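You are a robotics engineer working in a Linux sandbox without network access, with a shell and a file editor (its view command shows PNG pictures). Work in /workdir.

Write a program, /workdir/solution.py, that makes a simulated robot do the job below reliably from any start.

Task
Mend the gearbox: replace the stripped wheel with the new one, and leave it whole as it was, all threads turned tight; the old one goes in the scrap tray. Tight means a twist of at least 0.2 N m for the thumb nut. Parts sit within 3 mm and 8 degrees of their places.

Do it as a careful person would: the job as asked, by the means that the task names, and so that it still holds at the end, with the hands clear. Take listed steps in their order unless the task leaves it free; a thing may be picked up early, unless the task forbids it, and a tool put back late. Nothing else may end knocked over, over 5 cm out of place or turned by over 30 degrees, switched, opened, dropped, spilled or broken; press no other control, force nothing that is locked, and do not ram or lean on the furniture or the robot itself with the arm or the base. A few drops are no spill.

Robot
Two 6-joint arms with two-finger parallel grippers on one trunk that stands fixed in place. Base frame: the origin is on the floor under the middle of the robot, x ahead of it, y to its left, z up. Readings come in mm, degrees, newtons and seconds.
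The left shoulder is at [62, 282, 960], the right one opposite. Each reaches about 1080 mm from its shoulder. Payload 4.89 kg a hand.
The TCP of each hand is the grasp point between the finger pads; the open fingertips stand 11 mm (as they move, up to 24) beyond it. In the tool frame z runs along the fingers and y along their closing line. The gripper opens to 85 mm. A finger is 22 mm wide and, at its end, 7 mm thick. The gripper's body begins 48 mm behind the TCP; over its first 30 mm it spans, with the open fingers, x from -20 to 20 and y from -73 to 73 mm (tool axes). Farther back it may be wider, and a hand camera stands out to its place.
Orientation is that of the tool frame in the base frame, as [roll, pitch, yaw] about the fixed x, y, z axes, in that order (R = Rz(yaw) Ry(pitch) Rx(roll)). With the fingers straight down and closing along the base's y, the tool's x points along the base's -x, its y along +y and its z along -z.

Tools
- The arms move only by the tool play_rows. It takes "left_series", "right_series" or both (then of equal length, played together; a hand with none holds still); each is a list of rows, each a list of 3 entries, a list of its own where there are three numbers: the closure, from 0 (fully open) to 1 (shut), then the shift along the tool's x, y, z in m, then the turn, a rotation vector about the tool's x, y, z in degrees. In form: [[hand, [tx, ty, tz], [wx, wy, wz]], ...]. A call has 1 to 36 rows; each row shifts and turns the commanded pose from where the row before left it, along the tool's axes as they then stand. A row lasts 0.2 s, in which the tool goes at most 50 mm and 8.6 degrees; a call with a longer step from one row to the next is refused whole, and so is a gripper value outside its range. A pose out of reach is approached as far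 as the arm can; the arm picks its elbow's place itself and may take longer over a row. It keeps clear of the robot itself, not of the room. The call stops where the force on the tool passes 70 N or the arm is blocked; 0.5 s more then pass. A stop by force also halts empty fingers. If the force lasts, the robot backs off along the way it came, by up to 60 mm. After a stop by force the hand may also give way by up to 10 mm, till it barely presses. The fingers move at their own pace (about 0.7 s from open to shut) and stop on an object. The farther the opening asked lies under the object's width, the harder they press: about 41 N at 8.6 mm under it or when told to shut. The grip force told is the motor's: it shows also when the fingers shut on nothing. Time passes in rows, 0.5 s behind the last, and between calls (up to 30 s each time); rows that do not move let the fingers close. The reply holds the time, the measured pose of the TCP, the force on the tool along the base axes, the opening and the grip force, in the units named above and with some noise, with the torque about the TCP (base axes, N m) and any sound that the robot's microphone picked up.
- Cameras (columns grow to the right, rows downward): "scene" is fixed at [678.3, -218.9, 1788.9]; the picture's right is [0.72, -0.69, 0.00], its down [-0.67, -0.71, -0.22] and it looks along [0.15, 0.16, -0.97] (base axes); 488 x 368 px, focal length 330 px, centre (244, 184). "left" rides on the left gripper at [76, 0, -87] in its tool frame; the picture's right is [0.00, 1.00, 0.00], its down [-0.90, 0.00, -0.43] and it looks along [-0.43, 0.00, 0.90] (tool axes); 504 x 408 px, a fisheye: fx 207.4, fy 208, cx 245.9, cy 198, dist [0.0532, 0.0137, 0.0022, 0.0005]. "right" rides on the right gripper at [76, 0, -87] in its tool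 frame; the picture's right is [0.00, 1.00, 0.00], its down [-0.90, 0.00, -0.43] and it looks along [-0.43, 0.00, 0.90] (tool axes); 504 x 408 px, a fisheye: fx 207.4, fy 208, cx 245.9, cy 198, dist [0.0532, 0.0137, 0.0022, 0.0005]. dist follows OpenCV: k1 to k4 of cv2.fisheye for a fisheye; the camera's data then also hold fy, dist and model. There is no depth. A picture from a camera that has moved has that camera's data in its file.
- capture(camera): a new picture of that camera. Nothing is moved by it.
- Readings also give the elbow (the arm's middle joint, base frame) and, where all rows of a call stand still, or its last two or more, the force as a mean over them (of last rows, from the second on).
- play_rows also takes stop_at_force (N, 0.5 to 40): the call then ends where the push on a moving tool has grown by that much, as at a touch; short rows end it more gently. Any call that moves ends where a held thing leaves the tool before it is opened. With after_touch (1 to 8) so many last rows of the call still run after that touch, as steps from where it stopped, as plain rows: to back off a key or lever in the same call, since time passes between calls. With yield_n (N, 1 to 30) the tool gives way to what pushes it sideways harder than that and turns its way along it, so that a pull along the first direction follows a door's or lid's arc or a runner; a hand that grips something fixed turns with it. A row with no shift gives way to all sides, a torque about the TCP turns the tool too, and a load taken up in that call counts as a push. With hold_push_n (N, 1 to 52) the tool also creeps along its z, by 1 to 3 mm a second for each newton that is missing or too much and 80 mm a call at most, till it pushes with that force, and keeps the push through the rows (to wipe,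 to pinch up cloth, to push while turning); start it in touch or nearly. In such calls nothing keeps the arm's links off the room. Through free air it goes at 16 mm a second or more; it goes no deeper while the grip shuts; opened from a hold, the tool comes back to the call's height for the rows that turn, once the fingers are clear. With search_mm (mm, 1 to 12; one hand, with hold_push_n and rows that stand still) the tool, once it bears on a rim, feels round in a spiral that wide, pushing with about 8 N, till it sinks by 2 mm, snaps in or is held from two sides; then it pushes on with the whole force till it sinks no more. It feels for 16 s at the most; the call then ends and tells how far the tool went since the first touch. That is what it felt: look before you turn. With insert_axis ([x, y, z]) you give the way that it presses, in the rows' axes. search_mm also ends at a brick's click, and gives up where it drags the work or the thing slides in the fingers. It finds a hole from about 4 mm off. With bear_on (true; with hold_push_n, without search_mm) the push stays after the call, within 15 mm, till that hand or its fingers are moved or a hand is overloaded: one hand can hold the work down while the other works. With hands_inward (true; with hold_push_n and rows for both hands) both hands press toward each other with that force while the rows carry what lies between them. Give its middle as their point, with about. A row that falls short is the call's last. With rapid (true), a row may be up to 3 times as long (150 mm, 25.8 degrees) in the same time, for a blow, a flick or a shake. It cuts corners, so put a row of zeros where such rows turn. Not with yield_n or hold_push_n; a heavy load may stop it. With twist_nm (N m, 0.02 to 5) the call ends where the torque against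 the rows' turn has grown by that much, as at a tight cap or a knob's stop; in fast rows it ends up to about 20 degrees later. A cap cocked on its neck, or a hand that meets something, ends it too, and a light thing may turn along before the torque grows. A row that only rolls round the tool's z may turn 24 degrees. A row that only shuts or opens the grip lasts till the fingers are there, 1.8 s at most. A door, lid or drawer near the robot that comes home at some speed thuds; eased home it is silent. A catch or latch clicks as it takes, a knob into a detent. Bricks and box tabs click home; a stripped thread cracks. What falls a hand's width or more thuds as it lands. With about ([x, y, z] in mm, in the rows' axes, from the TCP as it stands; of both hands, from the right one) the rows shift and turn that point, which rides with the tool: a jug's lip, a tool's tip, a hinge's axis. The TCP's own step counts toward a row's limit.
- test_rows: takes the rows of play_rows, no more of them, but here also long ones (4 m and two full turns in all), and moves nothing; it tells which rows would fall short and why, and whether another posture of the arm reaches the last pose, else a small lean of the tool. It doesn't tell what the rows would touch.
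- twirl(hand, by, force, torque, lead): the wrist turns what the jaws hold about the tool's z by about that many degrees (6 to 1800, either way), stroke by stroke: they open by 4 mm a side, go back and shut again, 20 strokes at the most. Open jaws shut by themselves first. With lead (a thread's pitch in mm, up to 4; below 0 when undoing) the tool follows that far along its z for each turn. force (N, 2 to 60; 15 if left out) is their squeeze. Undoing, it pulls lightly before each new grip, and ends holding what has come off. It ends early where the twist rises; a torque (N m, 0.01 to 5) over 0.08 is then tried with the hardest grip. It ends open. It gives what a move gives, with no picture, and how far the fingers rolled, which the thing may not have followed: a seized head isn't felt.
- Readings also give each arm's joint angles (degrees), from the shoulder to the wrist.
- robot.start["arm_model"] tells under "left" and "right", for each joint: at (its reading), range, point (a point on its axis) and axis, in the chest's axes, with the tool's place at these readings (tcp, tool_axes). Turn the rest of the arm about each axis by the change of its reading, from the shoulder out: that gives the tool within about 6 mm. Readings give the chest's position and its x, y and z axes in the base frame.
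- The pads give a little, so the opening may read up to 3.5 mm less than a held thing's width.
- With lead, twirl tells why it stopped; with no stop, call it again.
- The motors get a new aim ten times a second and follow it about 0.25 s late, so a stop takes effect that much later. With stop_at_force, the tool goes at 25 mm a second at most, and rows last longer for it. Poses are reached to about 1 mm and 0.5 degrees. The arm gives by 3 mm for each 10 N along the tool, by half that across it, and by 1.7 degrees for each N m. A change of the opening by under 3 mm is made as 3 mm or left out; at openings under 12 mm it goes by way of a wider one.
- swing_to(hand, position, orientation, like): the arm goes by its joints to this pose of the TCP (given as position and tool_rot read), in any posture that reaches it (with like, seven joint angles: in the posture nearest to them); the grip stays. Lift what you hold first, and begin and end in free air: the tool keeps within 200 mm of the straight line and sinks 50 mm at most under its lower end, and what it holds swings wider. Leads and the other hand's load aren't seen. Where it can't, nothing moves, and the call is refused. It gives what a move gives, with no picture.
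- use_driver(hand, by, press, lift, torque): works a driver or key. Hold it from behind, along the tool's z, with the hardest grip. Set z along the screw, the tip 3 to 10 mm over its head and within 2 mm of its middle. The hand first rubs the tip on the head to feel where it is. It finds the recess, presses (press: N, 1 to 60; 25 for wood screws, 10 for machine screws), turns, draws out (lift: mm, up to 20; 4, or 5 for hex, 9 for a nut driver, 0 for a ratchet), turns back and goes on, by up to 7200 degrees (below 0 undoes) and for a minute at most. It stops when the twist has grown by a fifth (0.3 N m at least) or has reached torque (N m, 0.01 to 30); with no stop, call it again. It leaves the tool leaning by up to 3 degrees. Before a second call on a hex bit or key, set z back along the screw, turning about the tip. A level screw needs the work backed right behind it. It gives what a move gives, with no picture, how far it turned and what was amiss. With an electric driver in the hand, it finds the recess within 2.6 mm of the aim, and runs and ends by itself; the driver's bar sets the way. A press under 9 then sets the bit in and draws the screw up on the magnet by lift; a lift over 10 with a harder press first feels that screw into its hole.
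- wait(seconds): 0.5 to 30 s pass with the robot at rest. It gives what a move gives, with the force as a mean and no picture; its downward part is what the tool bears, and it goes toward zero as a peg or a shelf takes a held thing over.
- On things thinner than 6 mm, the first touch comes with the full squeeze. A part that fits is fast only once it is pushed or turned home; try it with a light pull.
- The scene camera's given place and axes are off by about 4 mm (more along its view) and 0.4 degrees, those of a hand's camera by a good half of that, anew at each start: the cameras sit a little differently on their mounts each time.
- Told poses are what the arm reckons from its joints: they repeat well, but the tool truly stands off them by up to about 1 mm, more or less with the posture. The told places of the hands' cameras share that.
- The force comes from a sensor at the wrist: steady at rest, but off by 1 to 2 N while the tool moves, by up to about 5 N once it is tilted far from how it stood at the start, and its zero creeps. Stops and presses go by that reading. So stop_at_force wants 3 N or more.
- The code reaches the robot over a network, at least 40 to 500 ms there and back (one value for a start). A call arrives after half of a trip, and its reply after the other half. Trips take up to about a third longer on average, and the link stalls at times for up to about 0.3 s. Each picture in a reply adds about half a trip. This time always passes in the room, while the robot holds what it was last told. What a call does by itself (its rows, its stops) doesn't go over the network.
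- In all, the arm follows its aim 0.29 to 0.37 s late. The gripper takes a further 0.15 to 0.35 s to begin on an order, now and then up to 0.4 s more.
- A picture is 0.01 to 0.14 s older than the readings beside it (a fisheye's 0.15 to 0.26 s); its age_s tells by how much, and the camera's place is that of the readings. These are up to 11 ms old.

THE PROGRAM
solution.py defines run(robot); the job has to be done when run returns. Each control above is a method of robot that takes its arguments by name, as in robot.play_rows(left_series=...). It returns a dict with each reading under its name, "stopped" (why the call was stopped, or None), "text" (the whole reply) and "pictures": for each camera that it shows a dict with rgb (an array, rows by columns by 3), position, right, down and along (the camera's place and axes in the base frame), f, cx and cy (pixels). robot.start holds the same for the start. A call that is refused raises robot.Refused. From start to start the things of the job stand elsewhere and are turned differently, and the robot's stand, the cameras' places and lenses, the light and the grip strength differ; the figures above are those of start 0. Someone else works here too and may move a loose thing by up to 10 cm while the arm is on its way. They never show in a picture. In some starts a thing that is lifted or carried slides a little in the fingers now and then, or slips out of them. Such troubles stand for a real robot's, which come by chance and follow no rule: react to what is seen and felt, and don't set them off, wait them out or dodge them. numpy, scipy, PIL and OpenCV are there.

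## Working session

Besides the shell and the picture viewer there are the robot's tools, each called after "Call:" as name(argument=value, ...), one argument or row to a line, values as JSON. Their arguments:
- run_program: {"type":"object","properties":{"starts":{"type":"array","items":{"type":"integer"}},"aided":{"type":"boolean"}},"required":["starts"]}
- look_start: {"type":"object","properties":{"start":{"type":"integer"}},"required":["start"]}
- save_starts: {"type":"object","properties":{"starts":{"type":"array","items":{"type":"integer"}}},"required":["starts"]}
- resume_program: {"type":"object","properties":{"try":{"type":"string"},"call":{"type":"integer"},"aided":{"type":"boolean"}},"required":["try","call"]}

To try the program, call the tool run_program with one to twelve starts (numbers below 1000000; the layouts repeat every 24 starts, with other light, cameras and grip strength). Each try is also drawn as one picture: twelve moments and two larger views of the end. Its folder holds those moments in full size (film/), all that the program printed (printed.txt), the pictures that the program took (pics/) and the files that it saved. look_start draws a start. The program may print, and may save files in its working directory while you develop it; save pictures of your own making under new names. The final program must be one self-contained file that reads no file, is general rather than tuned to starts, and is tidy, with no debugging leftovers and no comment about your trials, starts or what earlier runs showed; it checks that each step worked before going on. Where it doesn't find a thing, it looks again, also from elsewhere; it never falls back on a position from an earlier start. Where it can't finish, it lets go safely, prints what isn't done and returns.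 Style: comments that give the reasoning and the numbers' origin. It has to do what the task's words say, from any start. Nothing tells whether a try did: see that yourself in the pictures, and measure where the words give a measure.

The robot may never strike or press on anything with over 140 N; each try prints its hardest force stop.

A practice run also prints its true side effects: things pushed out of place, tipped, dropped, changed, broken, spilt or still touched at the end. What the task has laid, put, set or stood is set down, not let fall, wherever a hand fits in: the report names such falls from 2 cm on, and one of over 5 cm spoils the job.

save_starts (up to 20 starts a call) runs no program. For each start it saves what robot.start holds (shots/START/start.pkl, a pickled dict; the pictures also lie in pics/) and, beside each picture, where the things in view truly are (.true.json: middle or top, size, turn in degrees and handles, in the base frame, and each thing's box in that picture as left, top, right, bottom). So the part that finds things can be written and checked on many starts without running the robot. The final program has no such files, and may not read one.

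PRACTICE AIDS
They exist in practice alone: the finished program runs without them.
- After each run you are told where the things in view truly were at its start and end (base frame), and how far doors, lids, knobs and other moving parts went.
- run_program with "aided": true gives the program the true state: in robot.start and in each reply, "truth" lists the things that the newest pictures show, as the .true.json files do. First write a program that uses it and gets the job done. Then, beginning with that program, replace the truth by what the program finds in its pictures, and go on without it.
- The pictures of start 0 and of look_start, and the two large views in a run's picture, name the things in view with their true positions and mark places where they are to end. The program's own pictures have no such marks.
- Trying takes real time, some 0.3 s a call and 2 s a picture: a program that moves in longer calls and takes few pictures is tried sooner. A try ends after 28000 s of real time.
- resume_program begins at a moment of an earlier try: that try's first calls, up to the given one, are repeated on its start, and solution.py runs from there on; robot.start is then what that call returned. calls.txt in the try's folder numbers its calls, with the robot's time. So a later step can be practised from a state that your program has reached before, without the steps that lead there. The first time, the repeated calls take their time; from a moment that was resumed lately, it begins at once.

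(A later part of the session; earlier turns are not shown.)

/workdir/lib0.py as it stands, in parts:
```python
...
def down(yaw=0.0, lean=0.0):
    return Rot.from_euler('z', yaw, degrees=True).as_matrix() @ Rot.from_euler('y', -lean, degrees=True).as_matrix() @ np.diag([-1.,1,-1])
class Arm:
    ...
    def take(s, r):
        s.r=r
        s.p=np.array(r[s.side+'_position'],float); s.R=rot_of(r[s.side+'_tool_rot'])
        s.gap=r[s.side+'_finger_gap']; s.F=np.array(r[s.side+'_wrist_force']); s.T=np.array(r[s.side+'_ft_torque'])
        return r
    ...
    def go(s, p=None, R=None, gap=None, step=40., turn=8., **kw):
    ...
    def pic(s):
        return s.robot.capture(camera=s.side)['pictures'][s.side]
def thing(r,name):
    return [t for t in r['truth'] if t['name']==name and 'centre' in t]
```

```bash
cd /workdir/runs/003_start0; ls . pics film; cat calls.txt; head -c 5000 printed.txt
```

```text
.:
calls.txt
film
film.png
pics
printed.txt
solution.py

film:
00_0s.png
01_5s.png
02_5s.png
03_10s.png
04_10s.png
05_16s.png
06_16s.png
07_22s.png
08_22s.png
09_27s.png
10_27s.png
11_27s.png

pics:
000_left.json
000_left.png
000_right.json
000_right.png
000_scene.json
000_scene.png
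002_right.json
002_right.png
004_right.json
004_right.png
007_right.json
007_right.png
009_right.json
009_right.png
011_right.json
011_right.png
013_right.json
013_right.png
016_right.json
016_right.png
018_right.json
018_right.png
020_right.json
020_right.png
026_left.json
026_left.png
028_left.json
028_left.png
030_left.json
030_left.png
1 1.7 s play_rows
2 1.8 s capture
3 3.8 s play_rows
4 3.9 s capture
5 5.3 s play_rows
6 5.4 s capture
7 7.0 s play_rows
8 7.1 s capture
9 9.1 s play_rows
10 9.2 s capture
11 10.3 s play_rows
12 10.4 s capture
13 11.6 s play_rows
14 11.7 s capture
15 12.7 s play_rows
16 12.8 s capture
17 14.4 s play_rows
18 14.5 s capture
19 16.1 s play_rows
20 18.9 s play_rows
21 22.1 s play_rows
22 22.2 s capture
23 23.3 s play_rows
24 23.4 s capture
25 25.2 s play_rows
26 25.3 s capture
27 27.1 s play_rows
[{'name': 'gear housing', 'centre': [841.0, 78.0, 765.0], 'size': [112.0, 123.0, 50.0], 'yaw': -33.0, 'tilt': 0, 'foot_top_z': [740.0, 790.0]}, {'name': 'worm shaft', 'centre': [880.0, 84.0, 758.0], 'size': [169.0, 37.0, 18.0], 'yaw': -33.0, 'tilt': 0, 'foot_top_z': [750.0, 767.0]}, {'name': 'new wheel', 'centre': [888.0, 280.0, 763.0], 'size': [62.0, 62.0, 47.0], 'yaw': -167.0, 'tilt': 0, 'foot_top_z': [740.0, 787.0]}, {'name': 'gear cover', 'centre': [841.0, 78.0, 781.0], 'size': [112.0, 123.0, 19.0], 'yaw': -33.0, 'tilt': 0, 'foot_top_z': [772.0, 791.0]}, {'name': 'thumb nut', 'centre': [777.0, 61.0, 784.0], 'size': [25.0, 25.0, 15.0], 'yaw': -33.0, 'tilt': 0, 'foot_top_z': [777.0, 792.0]}, {'name': 'thumb nut', 'centre': [851.0, 12.0, 784.0], 'size': [25.0, 25.0, 15.0], 'yaw': -33.0, 'tilt': 0, 'foot_top_z': [777.0, 792.0]}, {'name': 'thumb nut', 'centre': [868.0, 119.0, 784.0], 'size': [25.0, 25.0, 15.0], 'yaw': -33.0, 'tilt': 0, 'foot_top_z':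 [777.0, 792.0]}, {'name': 'stripped wheel', 'centre': [834.0, 66.0, 766.0], 'size': [62.0, 62.0, 47.0], 'yaw': -33.0, 'tilt': 0, 'foot_top_z': [742.0, 789.0]}, {'name': 'scrap tray', 'top': [702.0, -194.0, 744.0], 'size': [144.0, 114.0], 'yaw': -96.0}, {'name': 'scrap tray', 'centre': [702.0, -194.0, 755.0], 'size': [150.0, 120.0, 30.0], 'yaw': -96.0, 'tilt': 0, 'foot_top_z': [740.0, 770.0]}]
right go [ 700. -100. 1050.] -> [ 699.6 -100.3 1049.7] [-179.9, 29.7, 179.9] F [ 0.1  1.4 -0.7] T [-0.22 -0.01 -0.06] gap 85.1 0.0 None
time: 1.7
left_position: [478.8, 291.6, 1092.8]
left_tool_rot: [-180.0, 0.1, -180.0]
left_wrist_force: [0.0, -0.1, -0.2]
left_ft_torque: [0.01, -0.01, 0.0]
left_finger_gap: 85.1
left_grasp_force: 0.1
left_joint angles: [-0.8, -9.9, 0.0, 106.3, 96.5, 90.0, -0.8]
left_elbow: [-13.1, 412.0, 1378.8]
right_position: [699.6, -100.3, 1049.7]
right_tool_rot: [-179.9, 29.7, 179.9]
right_wrist_force: [0.1, 1.4, -0.7]
right_ft_torque: [-0.22, -0.01, -0.06]
right_finger_gap: 85.1
right_grasp_force: 0.0
right_joint angles: [19.0, 19.8, 0.0, 92.2, 140.4, 99.4, 16.7]
right_elbow: [193.9, -366.0, 1359.9]
right joints allow a turn about the tool's z of: [150.0, -190.0]
chest position: [0.1, -0.2, 960.1]
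chest axes: [[1.0, 0.0, 0.0], [0.0, 1.0, 0.0], [0.0, 0.0, 1.0]] dict_keys([])
right go [ 900.  -60. 1000.] -> [ 899.5  -58.8 1002.3] [179.9, 30.3, 179.8] F [ 0.   0.6 -0.2] T [-0.12  0.01 -0.01] gap 85.1 0.1 None
right go [960.   0. 960.] -> [9.606e+02 2.000e-01 9.599e+02] [-179.9, 29.8, -179.7] F [ 0.1  0.6 -1. ] T [-0.11 -0.04 -0.02] gap 85.1 0.2 None
right go [ 960. -120.  960.] -> [ 960.2 -120.2  958.9] [179.8, 30.2, 179.7] F [ 0.1  1.3 -0.9] T [-0.22 -0.03 -0.05] gap 85.1 0.0 None
right go [841.  78. 900.] -> [857.4  46.  909.2] [-180.0, 4.9, -179.9] F [ 0.1 -0.9 -0.5] T [0.11 0.02 0.02] gap 85.1 0.1 None
right go [841.  78. 850.] -> [850.7  55.7 889.3] [179.9, 3.7, -179.9] F [ 0.6 -0.4 -0.6] T [0.02 0.08 0.03] gap 85.1 0.1 None
right go [841.  78. 825.] -> [842.1  69.7 846.1] [179.8, 1.6, -180.0] F [ 0.2 -0.3 -0.1] T [0.01 0.05 0.02] gap 85.1 0.0 None
right go [881.  78. 850.] -> [841.7  69.1 845.9] [179.4, 1.2, -180.0] F [ 0.3 -0.3 -0.5] T [0.04 0.03 0.03] gap 85.1 0.1 None
right go [761.  78. 830.] -> [761.1  77.3 830. ] [-180.0, 20.1, -179.9] F [ 0.2  1.  -0.6] T [-0.18  0.02 -0.04] gap 85.1 0.2 None
right go [841.  78. 900.] -> [831.6  76.4 891.6] [179.9, 2.5, -179.9] F [-0.2 -0.5 -0.2] T [ 0.05 -0.01  0.01] gap 85.1 0.0 None
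right go [ 700. -200. 1000.] -> [ 698.5 -199.  1000.9] [180.0, 0.1, -179.9] F [-0.7 -0.2 -1. ] T [ 0.03 -0.07  0.02] gap 85.1 0.1 None
left go [888. 280. 900.] -> [887.4 279.2 899.4] [180.0, -0.1, 180.0] F [-0.5 -0.2  0.1] T [ 0.02 -0.08  0.  ] gap 85.1 0.1 None
left go [888. 280. 820.] -> [887.9 280.2 820.2] [180.0, 0.0, 180.0] F [ 0.2 -0.2  0.7] T [0.03 0.02 0.02] gap 85.1 0.1 None
left go [868. 280. 810.] -> [868.5 280.6 810.2] [-179.8, 35.1, -179.9] F [-1.  -0.7 -0.2] T [ 0.11 -0.09  0.05] gap 85.1 0.1 None
left go [888. 280. 900.] -> [887.8 278.6 899.4] [179.7, 0.0, 179.9] F [ 0.3  0.4 -0.4] T [-0.05  0.05 -0.01] gap 85.1 0.1 None
```

View /workdir/runs/003_start0/film.png

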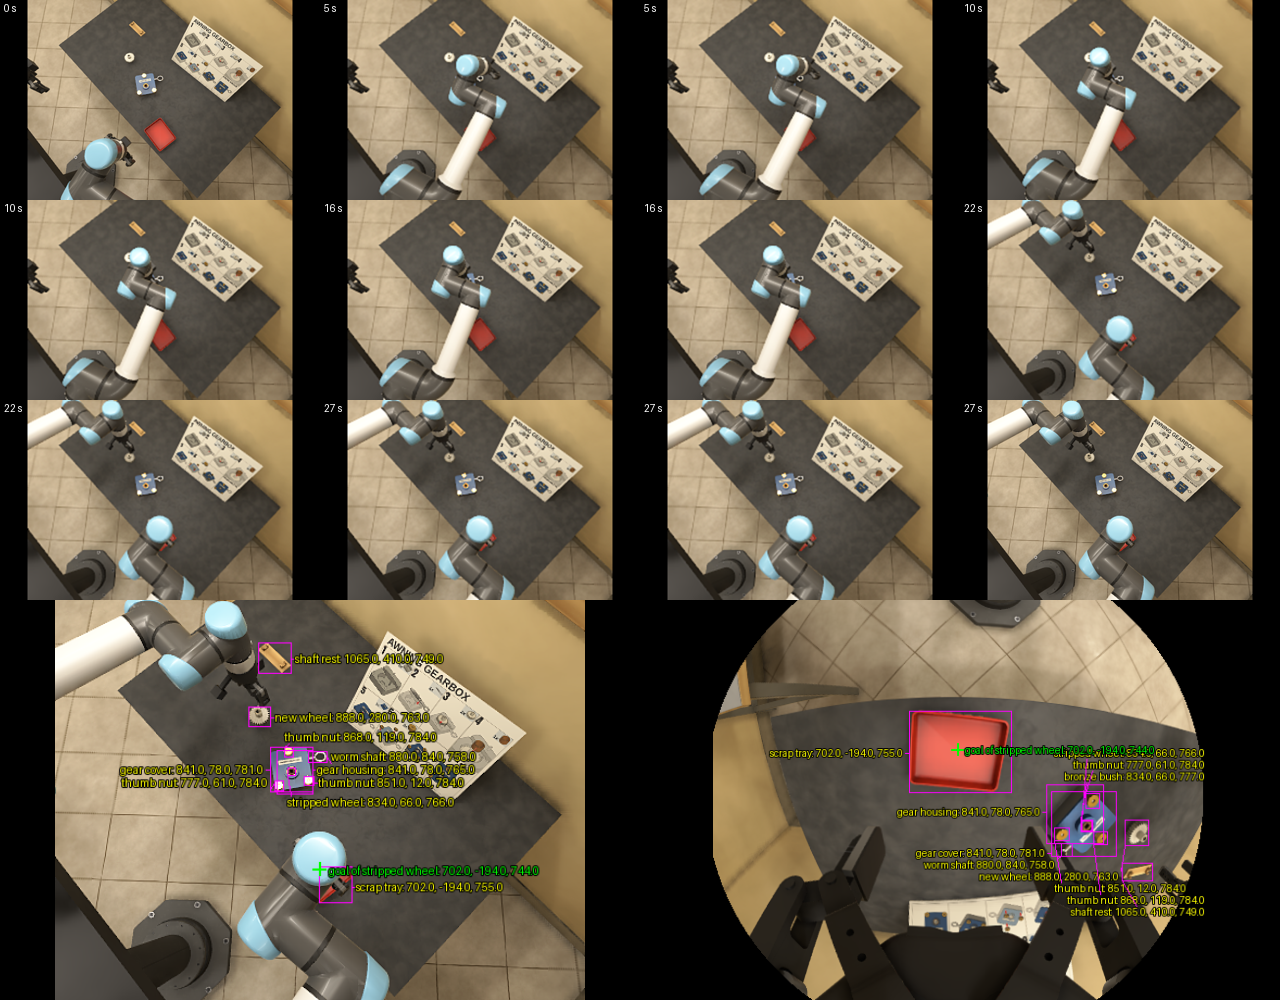

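```bash
cd /workdir; cat > mm.py <<'E'
import sys,cv2,numpy as np
# usage: mm.py out scale cols files...
out,sc,cols=sys.argv[1],float(sys.argv[2]),int(sys.argv[3])
ims=[]
for f in sys.argv[4:]:
    rot=f.endswith('!'); f=f.rstrip('!')
    im=cv2.imread(f)
    if rot: im=im[::-1,::-1].copy()
    im=cv2.resize(im,(int(504*sc),int(408*sc)),interpolation=cv2.INTER_CUBIC)
    cv2.putText(im,f.split('/')[-1][:-4],(5,20),0,.6,(0,255,255),2); ims.append(im)
while len(ims)%cols: ims.append(ims[0]*0)
cv2.imwrite(out,np.vstack([np.hstack(ims[i:i+cols]) for i in range(0,len(ims),cols)]))
E
P=runs/003_start0/pics; python3 mm.py v/a.png 2 2 $P/002_right.png! $P/004_right.png! $P/007_right.png! $P/009_right.png!;  python3 mm.py v/b.png 2 2 $P/011_right.png $P/016_right.png $P/020_right.png $P/030_left.png
```

```text
(no output)
```

View /workdir/v/a.png

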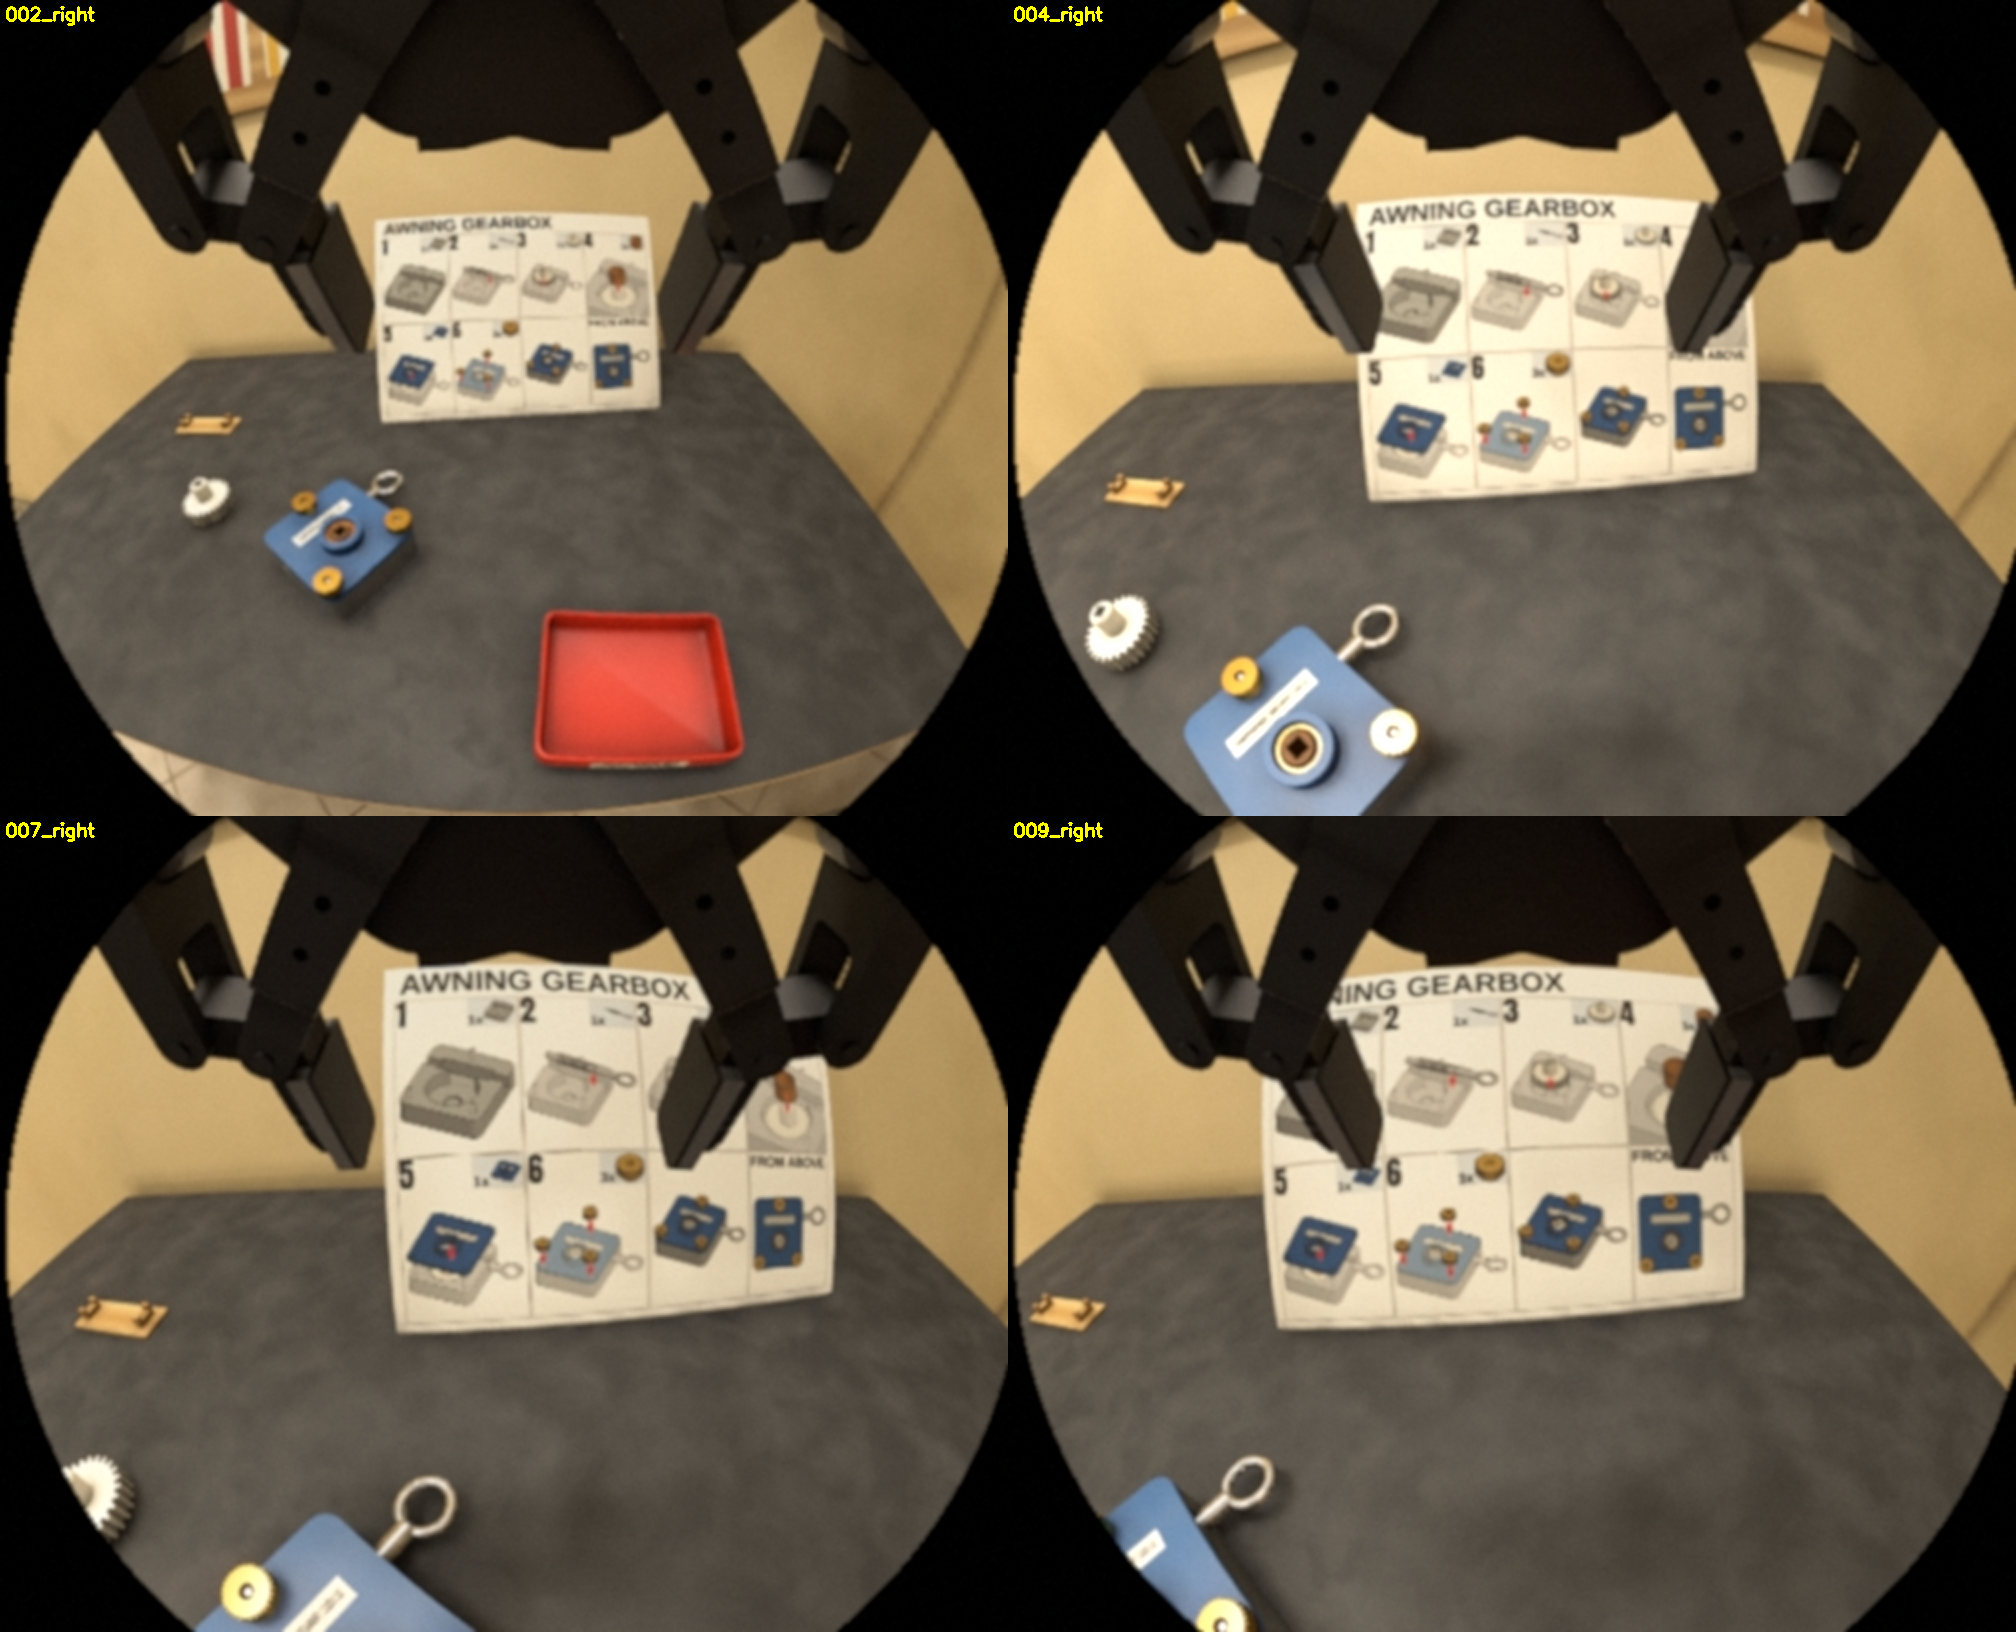

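View /workdir/v/b.png

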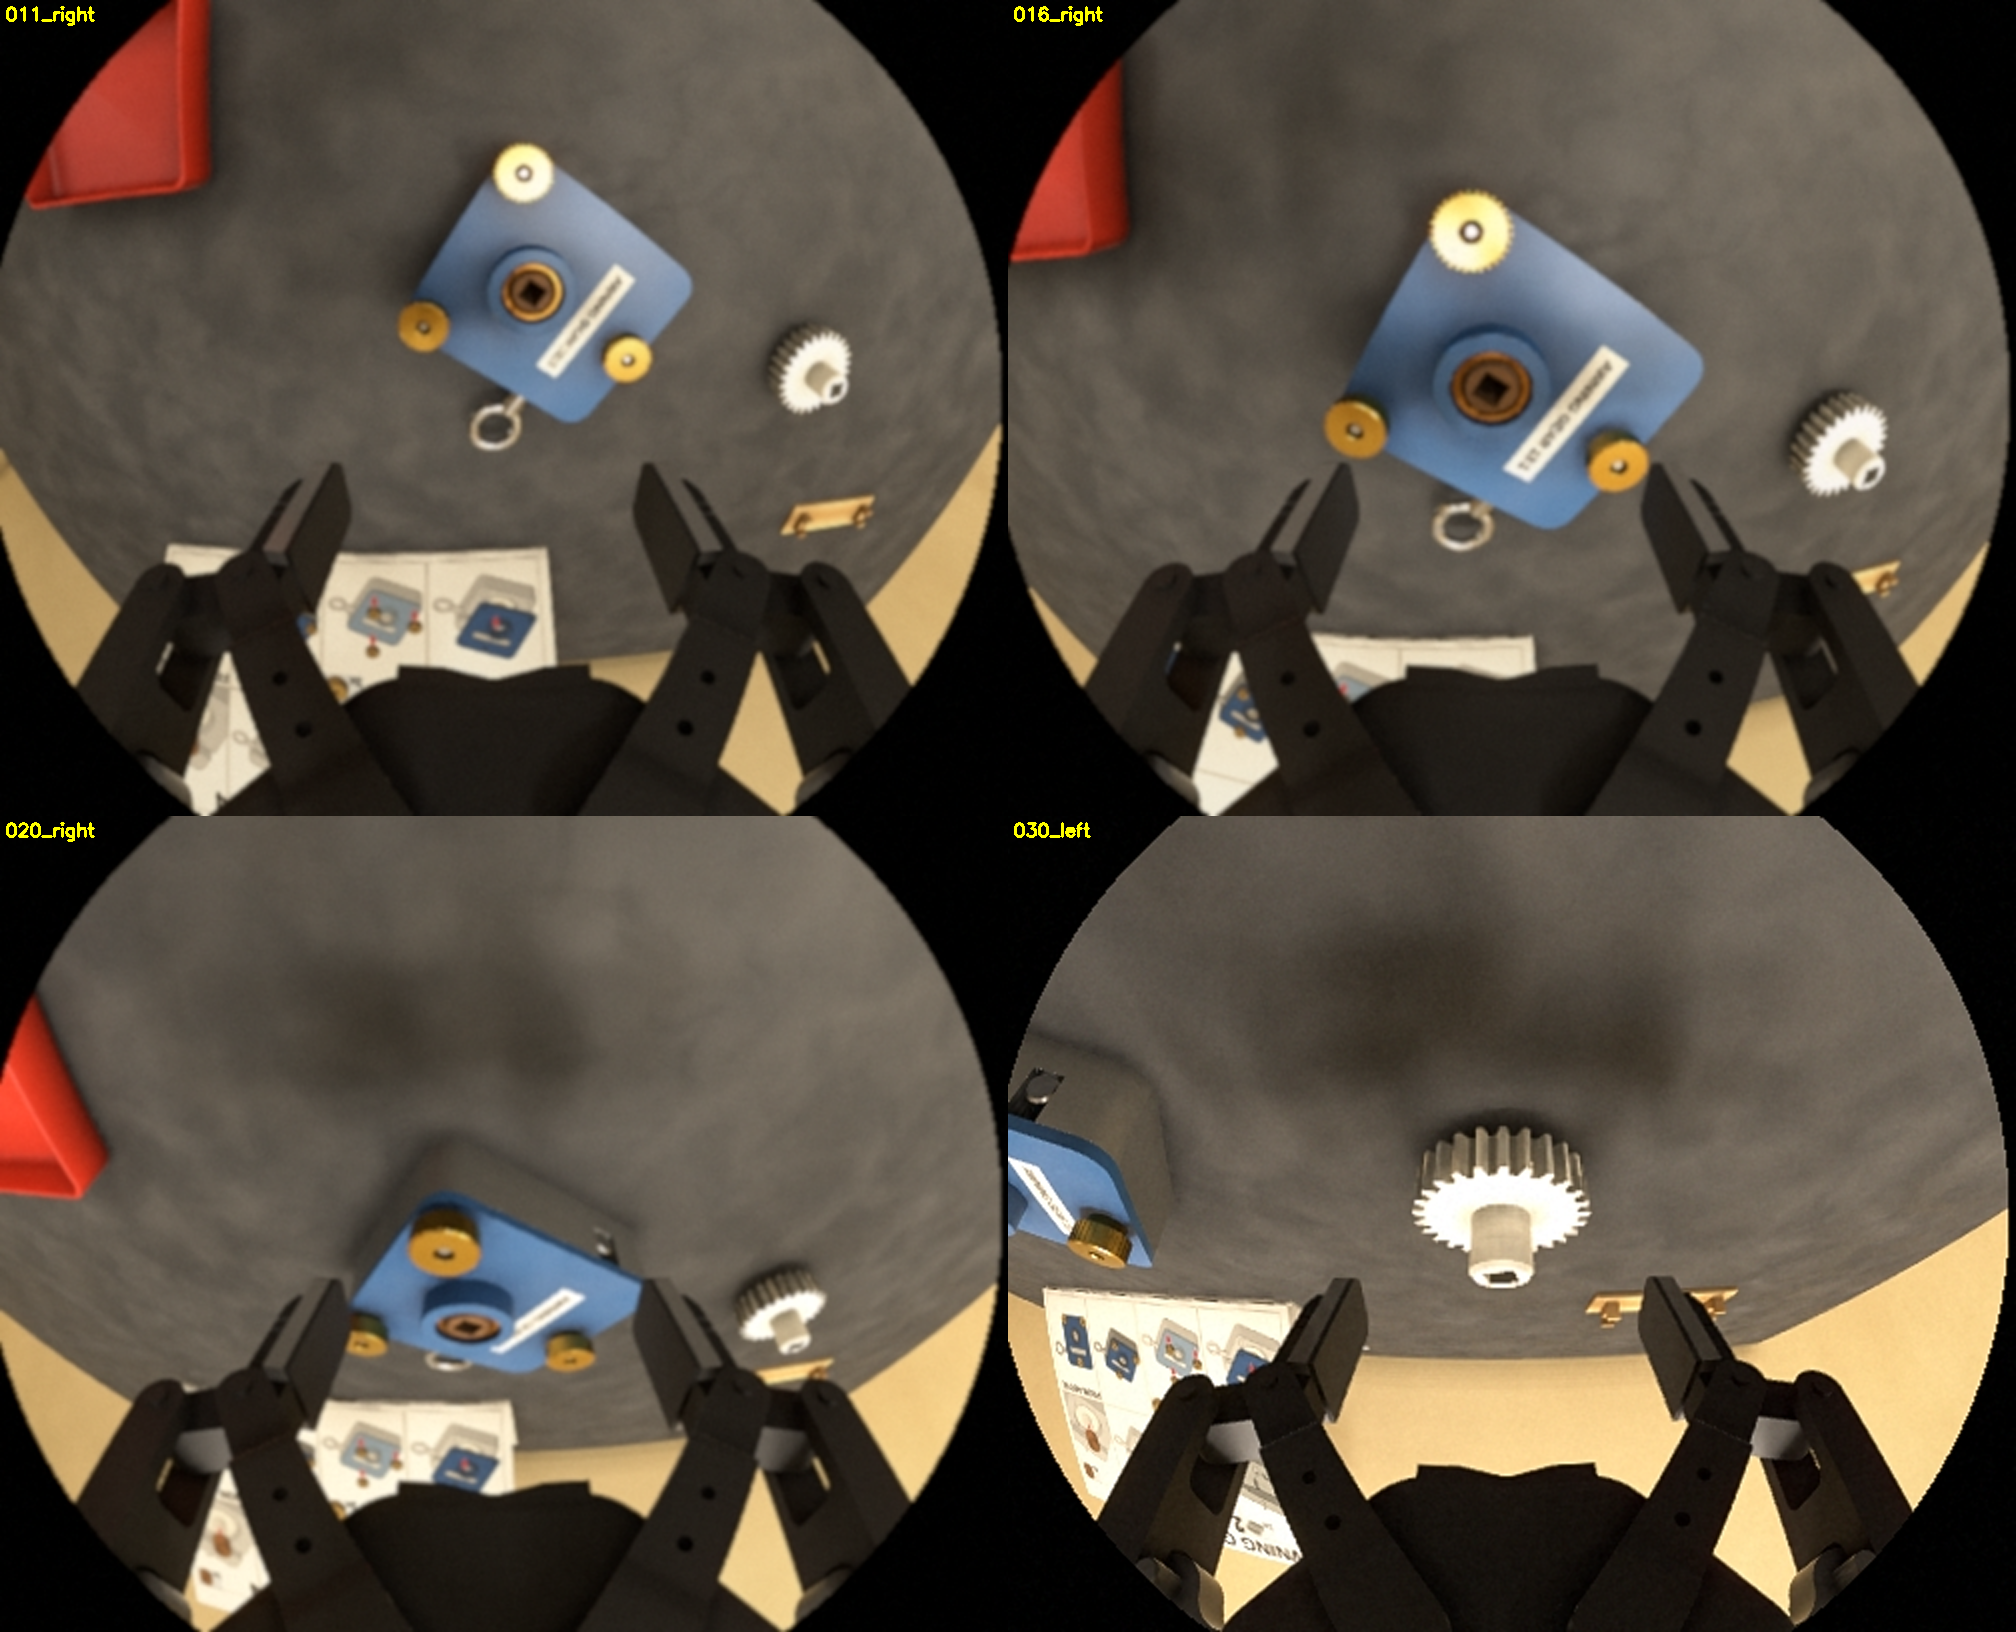

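```bash
cd /workdir; python3 - <<'E'
import json,numpy as np,pickle
rel=[]
for s in range(20):
    t=[]
    for c in('scene','left','right'): t+=json.load(open(f'shots/{s}/pics/000_{c}.true.json'))['things']
    g=lambda n:[x for x in t if x['name']==n and 'centre' in x]
    h=g('gear housing')[0]; a=np.radians(h['yaw']); R=np.array([[np.cos(a),-np.sin(a)],[np.sin(a),np.cos(a)]])
    c=np.array(h['centre'][:2])
    nuts=np.unique([n['centre'][:2] for n in g('thumb nut')],axis=0)
    w=np.array(g('stripped wheel')[0]['centre'][:2]) if g('stripped wheel') else c+R@[0,-14]
    q=(nuts-c)@R; q=q[np.argsort(q[:,0])]
    if len(q)==3: rel.append(np.vstack([q,(w-c)@R]))
    d=lambda p:'%d/%d'%(np.linalg.norm(p-np.array([60,420])),np.linalg.norm(p-np.array([60,-420])))
    tr=g('scrap tray'); rest=g('shaft rest')
    print(s,'axis',d(w),'nuts',[d(n) for n in nuts],'new',d(g('new wheel')[0]['centre'][:2]),'tray',d(tr[0]['centre'][:2]) if tr else None, rest[0]['centre'] if rest else None, {x['name'] for x in t}-{'gear housing','thumb nut','stripped wheel','new wheel','scrap tray','worm shaft','gear cover','bronze bush','shaft rest'})
print(np.mean(rel,0),np.std(rel,0))
for s in (0,1,5):
    m=pickle.load(open(f'shots/{s}/start.pkl','rb'))['arm_model']['left']
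    P=np.array(m['point']);A=np.array(m['axis'])
    def dist(i,j):
        d=P[j]-P[i]; return np.linalg.norm(d-A[i]*(d@A[i]))
    print(dist(1,3),dist(3,4),P[6]-P[5],P[6]-m['tcp'],(P[6]-P[0])@A[1],P[0])
E
cat > body.py <<'E'
def run(robot):
    L=Arm(robot,'left')
    L.go([760,230,850],down(0),gap=25)
    r=L.go([760,230,750],step=10,stop_at_force=4); print(r['text'])
    print(robot.wait(seconds=0.5)['text'][:260])
    L.go([760,230,790],gap=45)
    r=L.go([760,230,750],step=10,stop_at_force=4)
    print(robot.wait(seconds=0.5)['text'][:260])
    L.go([760,230,860],gap=40)
    L.go([777,61,860]); L.pic()
    L.go([777,61,804],step=15); L.pic()
    r=L.take(robot.twirl(hand='left',by=-720,force=30,torque=1.0,lead=-1.0)); print(r['text']); L.pic()
    r=L.take(robot.twirl(hand='left',by=-1800,force=15,lead=-1.0)); print(r['text']); L.pic()
    print(thing(robot.capture(camera='left'),'thumb nut'))
E
cat lib0.py body.py > solution.py
```

```text
0 axis 851/913 nuts ['801/863', '890/901', '862/971'] new 839/1084 tray 888/680 None set()
1 axis 889/847 nuts ['863/790', '846/857', '950/891'] new 936/1013 tray 1094/793 None set()
2 axis 798/837 nuts ['752/786', '776/873', '858/853'] new 787/1009 tray 1017/840 None set()
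3 axis 777/807 nuts ['722/770', '806/775', '804/870'] new 786/974 tray None None set()
4 axis 778/816 nuts ['730/767', '760/856', '838/827'] new 919/1029 tray None None set()
5 axis 924/874 nuts ['869/855', '925/827', '974/934'] new 851/995 tray 1062/824 None set()
6 axis 915/860 nuts ['877/804', '964/863', '909/908'] new 903/1037 tray 1007/663 None set()
7 axis 860/792 nuts ['819/737', '906/787', '856/845'] new 1013/963 tray 1034/809 None set()
8 axis 894/888 nuts ['842/840', '882/928', '951/899'] new 758/898 tray None None set()
9 axis 824/859 nuts ['769/820', '850/828', '854/922'] new 915/1060 tray 938/793 None set()
10 axis 744/891 nuts ['717/834', '702/905', '805/931'] new 922/986 tray 951/798 None set()
11 axis 875/870 nuts ['829/817', '917/861', '881/925'] new 828/984 tray 980/796 None set()
12 axis 755/932 nuts ['705/885', '791/915', '771/992'] new 975/1012 tray None None set()
13 axis 806/810 nuts ['775/754', '768/831', '869/845'] new 790/1018 tray 1069/854 None set()
14 axis 806/870 nuts ['788/815', '760/875', '867/919'] new 881/1038 tray 910/728 None set()
15 axis 812/798 nuts ['755/768', '831/759', '848/862'] new 906/978 tray 1097/863 None set()
16 axis 855/889 nuts ['821/832', '819/906', '918/925'] new 863/1050 tray 991/767 None set()
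17 axis 874/944 nuts ['818/906', '894/913', '908/1007'] new 840/1089 tray 868/723 None set()
18 axis 759/831 nuts ['740/774', '712/839', '819/876'] new 762/957 tray None None set()
19 axis 857/928 nuts ['840/872', '809/926', '917/979'] new 773/980 tray 955/810 None set()
[[-4.41139951e+01 -4.95089557e+01]
 [-2.00373614e-02  4.94137752e+01]
 [ 4.40366744e+01 -4.95629349e+01]
 [ 5.62717473e-02 -1.35281372e+01]] [[0.38846061 0.34327899]
 [0.46520486 0.33467218]
 [0.43384506 0.44561305]
 [0.33540725 0.35190763]]
424.9905876767017 392.0006372535121 [100.1   1.4 -99.9] [ -0.2   0.  142. ] -133.99505999999997 [ 60. 420.   0.]
425.03185887121964 392.04455071816204 [  98.6  -17.1 -100. ] [  0.   0. 142.] -134.06047999999998 [ 60. 420.   0.]
425.01409552578804 391.98704059750474 [ 99.1 -14.1 -99.9] [-1.000e-01  1.000e-01  1.421e+02] -133.98241000000002 [ 60. 420.   0.]
```

Call:
run_program(
  starts=[0],
  aided=true,
)

```text
start 0: the program ran to its end; ended at 156 s after 16 calls; force stops 0; side effects: none; picture: runs/004_start0/film.png
truly, at the start (base frame, mm): gear housing middle [841.0, 78.0, 765.0], turned -33.0 degrees; worm shaft middle [880.0, 84.0, 758.0], turned -33.0 degrees; new wheel middle [888.0, 280.0, 763.0], turned -167.0 degrees; gear cover middle [841.0, 78.0, 781.0], turned -33.0 degrees; thumb nut middle [777.0, 61.0, 784.0], turned -33.0 degrees; thumb nut middle [851.0, 12.0, 784.0], turned -33.0 degrees; thumb nut middle [868.0, 119.0, 784.0], turned -33.0 degrees; stripped wheel middle [834.0, 66.0, 766.0], turned -33.0 degrees; scrap tray top [702.0, -194.0, 744.0], turned -96.0 degrees; scrap tray middle [702.0, -194.0, 755.0], turned -96.0 degrees
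truly, at the end (base frame, mm): gear housing middle [841.0, 78.0, 765.0], turned -34.0 degrees; worm shaft middle [881.0, 84.0, 758.0], turned -34.0 degrees; new wheel middle [888.0, 280.0, 763.0], turned -167.0 degrees; bronze bush middle [834.0, 67.0, 777.0], turned -34.0 degrees; gear cover middle [841.0, 78.0, 781.0], turned -34.0 degrees; thumb nut middle [777.0, 61.0, 789.0], turned 95.0 degrees; thumb nut middle [851.0, 13.0, 784.0], turned -33.0 degrees; thumb nut middle [869.0, 119.0, 784.0], turned -33.0 degrees; stripped wheel middle [834.0, 67.0, 766.0], turned -34.0 degrees; scrap tray top [702.0, -194.0, 744.0], turned -96.0 degrees; scrap tray middle [702.0, -194.0, 755.0], turned -96.0 degrees; leaflet middle [1191.0, -104.0, 873.0], turned -85.0 degrees
.0]
left_ft_torque: [-0.04, -0.01, 0.01]
left_finger_gap: 44.8
left_grasp_force: 0.0
left_joint angles: [4.6, 
left go [760. 230. 860.] -> [759.8 230.2 859.8] [180.0, -0.1, -180.0] F [-0.2 -0.1 -0.6] T [ 0.01 -0.02 -0.01] gap 39.6 0.1 None
left go [777.  61. 860.] -> [776.6  60.8 859.9] [179.8, -0.2, -180.0] F [-0.1  0.3  0. ] T [-0.05 -0.01 -0.01] gap 39.6 0.1 None
left go [777.  61. 804.] -> [777.1  61.3 803.8] [180.0, -0.2, 180.0] F [ 0.2 -0.2 -0.1] T [0.02 0.04 0.  ] gap 39.6 0.1 None
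time: 85.2
left_position: [777.5, 61.0, 806.6]
left_tool_rot: [-179.6, -0.7, 179.8]
left_wrist_force: [0.3, -0.1, -0.4]
left_mean force: [0.3, -0.15, -0.2]
left_ft_torque: [0.0, 0.04, 0.0]
left_finger_gap: 36.4
left_grasp_force: 0.1
left_joint angles: [16.8, 52.8, 0.0, 62.6, 114.8, 89.4, 16.5]
left_elbow: [382.1, 316.1, 1216.9]
right_position: [542.8, -139.9, 1031.2]
right_tool_rot: [180.0, 0.0, 180.0]
right_wrist_force: [0.4, 0.2, -0.9]
right_mean force: [0.31, 0.23, -0.74]
right_ft_torque: [-0.02, 0.06, 0.0]
right_finger_gap: 85.1
right_grasp_force: 0.1
right_joint angles: [16.2, 8.7, 0.0, 97.1, 105.9, 90.0, 16.2]
right_elbow: [120.0, -394.9, 1379.8]
chest position: [0.1, -0.2, 960.1]
chest axes: [[1.0, 0.0, 0.0], [0.0, 1.0, 0.0], [0.0, 0.0, 1.0]]
fingers rolled: -720.0
strokes: 6
time: 155.3
left_position: [777.8, 61.4, 808.5]
left_tool_rot: [179.3, 0.0, -49.9]
left_wrist_force: [0.2, -0.2, 0.2]
left_mean force: [0.13, 0.01, -0.08]
left_ft_torque: [0.02, 0.02, -0.01]
left_finger_gap: 37.3
left_grasp_force: 0.0
left_joint angles: [16.8, 52.6, 0.0, 62.6, 114.8, 89.4, 146.8]
left_elbow: [380.9, 316.1, 1218.0]
right_position: [542.8, -139.9, 1031.2]
right_tool_rot: [180.0, 0.0, 180.0]
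right_wrist_force: [0.8, 0.2, -0.5]
right_mean force: [0.6, 0.31, -0.36]
right_ft_torque: [-0.02, 0.11, 0.01]
right_finger_gap: 85.1
right_grasp_force: 0.0
right_joint angles: [16.2, 8.7, 0.0, 97.1, 105.9, 90.0, 16.2]
right_elbow: [120.0, -394.9, 1379.8]
chest position: [0.1, -0.2, 960.1]
chest axes: [[1.0, 0.0, 0.0], [0.0, 1.0, 0.0], [0.0, 0.0, 1.0]]
fingers rolled: -850.0
strokes: 6
[{'name': 'thumb nut', 'centre': [777.0, 61.0, 789.0], 'size': [25.0, 25.0, 15.0], 'yaw': 95.0, 'tilt': 0, 'foot_top_z': [781.0, 796.0]}, {'name': 'thumb nut', 'centre': [851.0, 13.0, 784.0], 'size': [25.0, 25.0, 15.0], 'yaw': -33.0, 'tilt': 0, 'foot_top_z': [777.0, 792.0]}, {'name': 'thumb nut', 'centre': [869.0, 119.0, 784.0], 'size': [25.0, 25.0, 15.0], 'yaw': -33.0, 'tilt': 0, 'foot_top_z': [777.0, 792.0]}]
```

```bash
cd /workdir; head -40 runs/004_start0/printed.txt | grep -v -e '^right' -e '^chest' -e elbow; cat runs/004_start0/calls.txt; ls runs/004_start0/pics/*.png;P=runs/004_start0/pics; python3 mm.py v/a.png 1.5 2 $(ls $P/*left.png | tail -n +2 | head -4)
```

```text
left go [760. 230. 850.] -> [759.2 229.4 850.1] [179.9, -0.3, 180.0] F [ 0.1 -0.1  0.3] T [ 0.02 -0.01  0.  ] gap 24.8 0.0 None
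left go [760. 230. 750.] -> [760.5 229.2 764.7] [-180.0, -0.2, 180.0] F [-0.3 -0.6  1.3] T [0.02 0.01 0.  ] gap 24.8 0.1 stopped in row 11 (left hand): the force on the tool changed by as much as was asked; the commanded pose now lies on the row's line, as far along as the tool got
time: 7.1
left_position: [760.5, 229.2, 764.7]
left_tool_rot: [-180.0, -0.2, 180.0]
left_wrist_force: [-0.3, -0.6, 1.3]
left_ft_torque: [0.02, 0.01, 0.0]
left_finger_gap: 24.8
left_grasp_force: 0.1
left_joint angles: [4.6, 46.5, 0.0, 82.2, 128.6, 90.0, 4.6]
left joints allow a turn about the tool's z of: [180.0, -170.0]
stopped in row 11 (left hand): the force on the tool changed by as much as was asked; the commanded pose now lies on the row's line, as far along as the tool got
time: 8.2
left_position: [760.5, 229.2, 764.7]
left_tool_rot: [180.0, -0.1, -180.0]
left_wrist_force: [0.1, -0.2, 0.5]
left_mean force: [-0.04, -0.22, 0.72]
left_ft_torque: [0.01, 0.01, 0.0]
left_finger_gap: 24.8
left_grasp_force: 0.1
left_joint angles: [4.6, 
left go [760. 230. 790.] -> [759.9 229.9 790.3] [180.0, -0.1, -180.0] F [ 0.  -0.1 -0.4] T [ 0.    0.01 -0.03] gap 44.8 0.0 None
left go [760. 230. 750.] -> [759.9 230.  762.9] [180.0, -0.1, -180.0] F [0.1 0.4 1.6] T [-0.03  0.04  0.01] gap 44.8 0.1 stopped in row 5 (left hand): the force on the tool changed by as much as was asked; the commanded pose now lies on the row's line, as far along as the tool got
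time: 13.0
left_position: [759.9, 229.9, 762.9]
left_tool_rot: [180.0, -0.1, -180.0]
left_wrist_force: [0.2, 0.4, 1.1]
left_mean force: [0.18, 0.28, 1.0]
left_ft_torque: [-0.04, -0.01, 0.01]
1 2.7 s play_rows
2 7.1 s play_rows
3 8.2 s wait
4 9.8 s play_rows
5 11.9 s play_rows
6 13.0 s wait
7 14.4 s play_rows
8 16.1 s play_rows
9 16.2 s capture
10 17.8 s play_rows
11 17.9 s capture
12 85.2 s twirl
13 85.3 s capture
14 155.3 s twirl
15 155.4 s capture
16 155.6 s capture
runs/004_start0/pics/000_left.png
runs/004_start0/pics/000_right.png
runs/004_start0/pics/000_scene.png
runs/004_start0/pics/011_left.png
runs/004_start0/pics/013_left.png
runs/004_start0/pics/016_left.png
runs/004_start0/pics/019_left.png
runs/004_start0/pics/020_left.png
```

View /workdir/v/a.png

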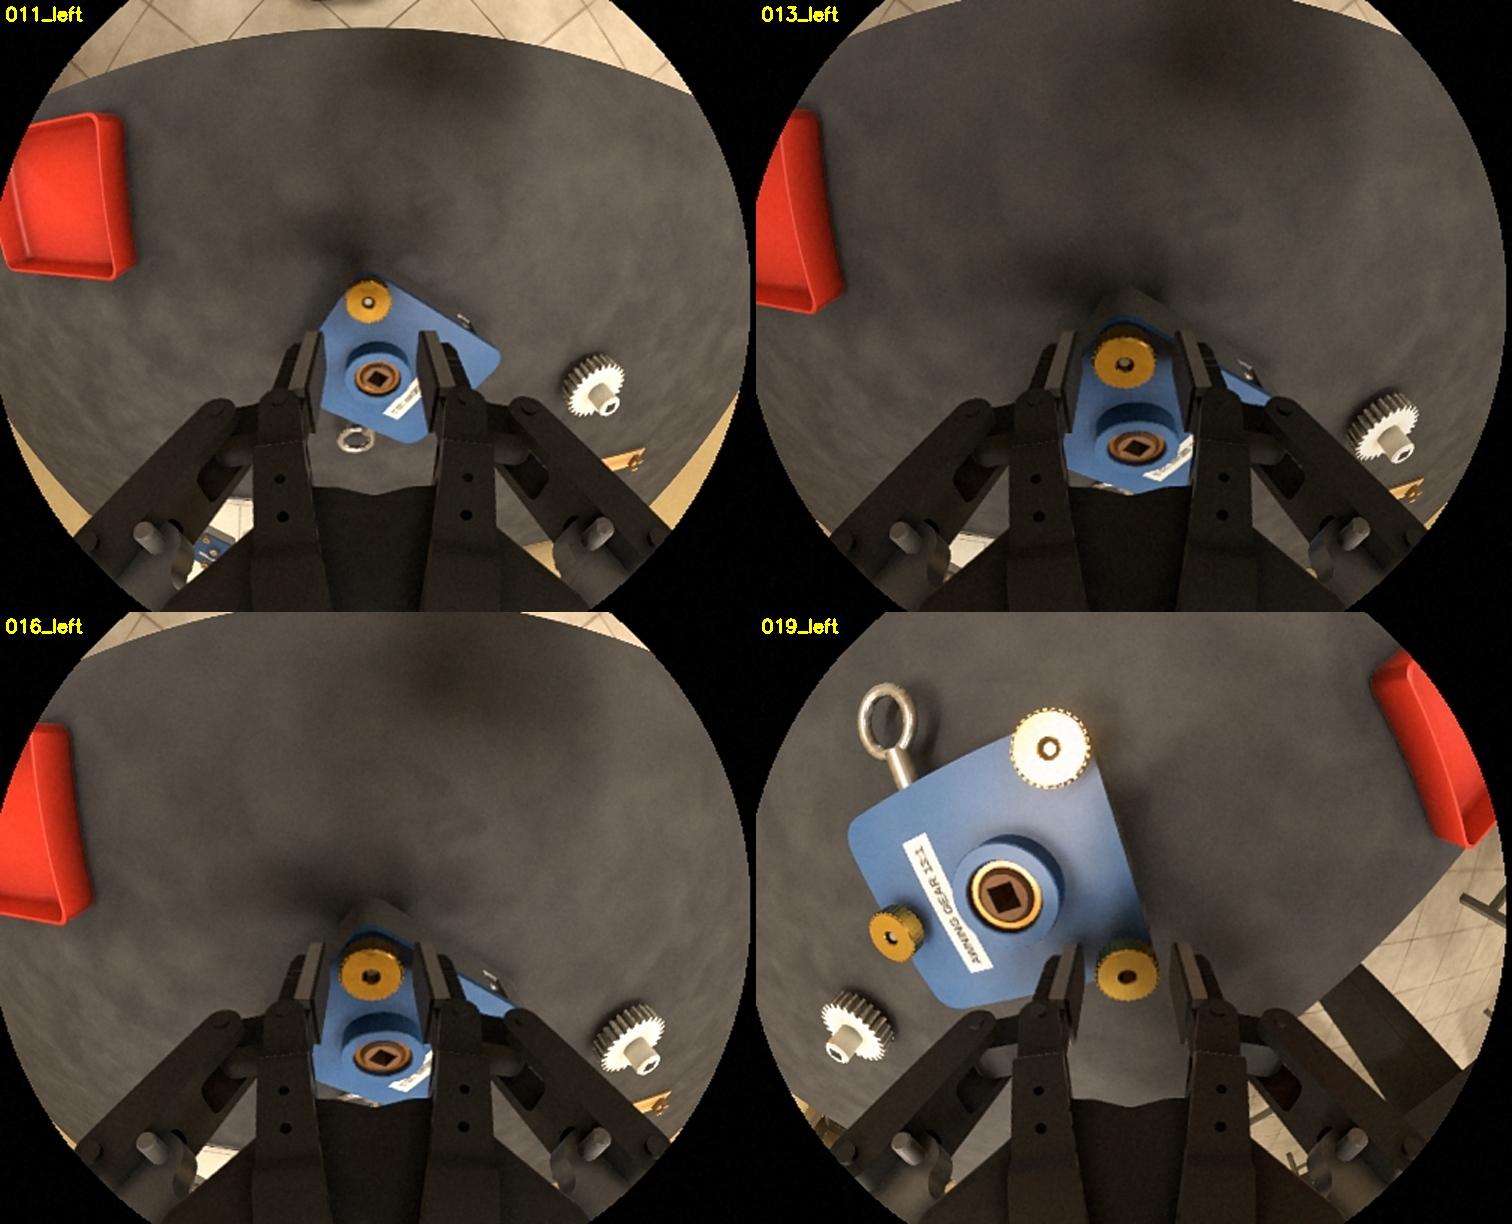

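```bash
cd /workdir; cat >> lib0.py <<'E'
def brief(r,side):
    return ' | '.join(l for l in r['text'].split('\n') if not l.startswith(('chest','right' if side=='left' else 'left')) and 'elbow' not in l).replace(side+'_','')
def tr(robot,cam,names):
    t=robot.capture(camera=cam)['truth']
    print('   TRUTH',[(x['name'],x['centre'],x['yaw'],x['tilt']) for x in t if x['name'] in names and 'centre' in x])
E
cat > body.py <<'E'
def run(robot):
    L=Arm(robot,'left')
    for i in range(5):
        r=L.take(robot.twirl(hand='left',by=-1800,force=15,lead=-1.0)); print(brief(r,'left'))
        tr(robot,'left',['thumb nut','gear housing'])
        if L.gap<28: break
    L.grip=1-21/85
    L.go(L.p+[0,0,20],step=5,stop_at_force=5)
    tr(robot,'left',['thumb nut','gear housing'])
    L.go(L.p+[-50,30,0],down(0),step=20)
    tr(robot,'left',['thumb nut','gear housing'])
E
cat lib0.py body.py > solution.py
```

```text
(no output)
```

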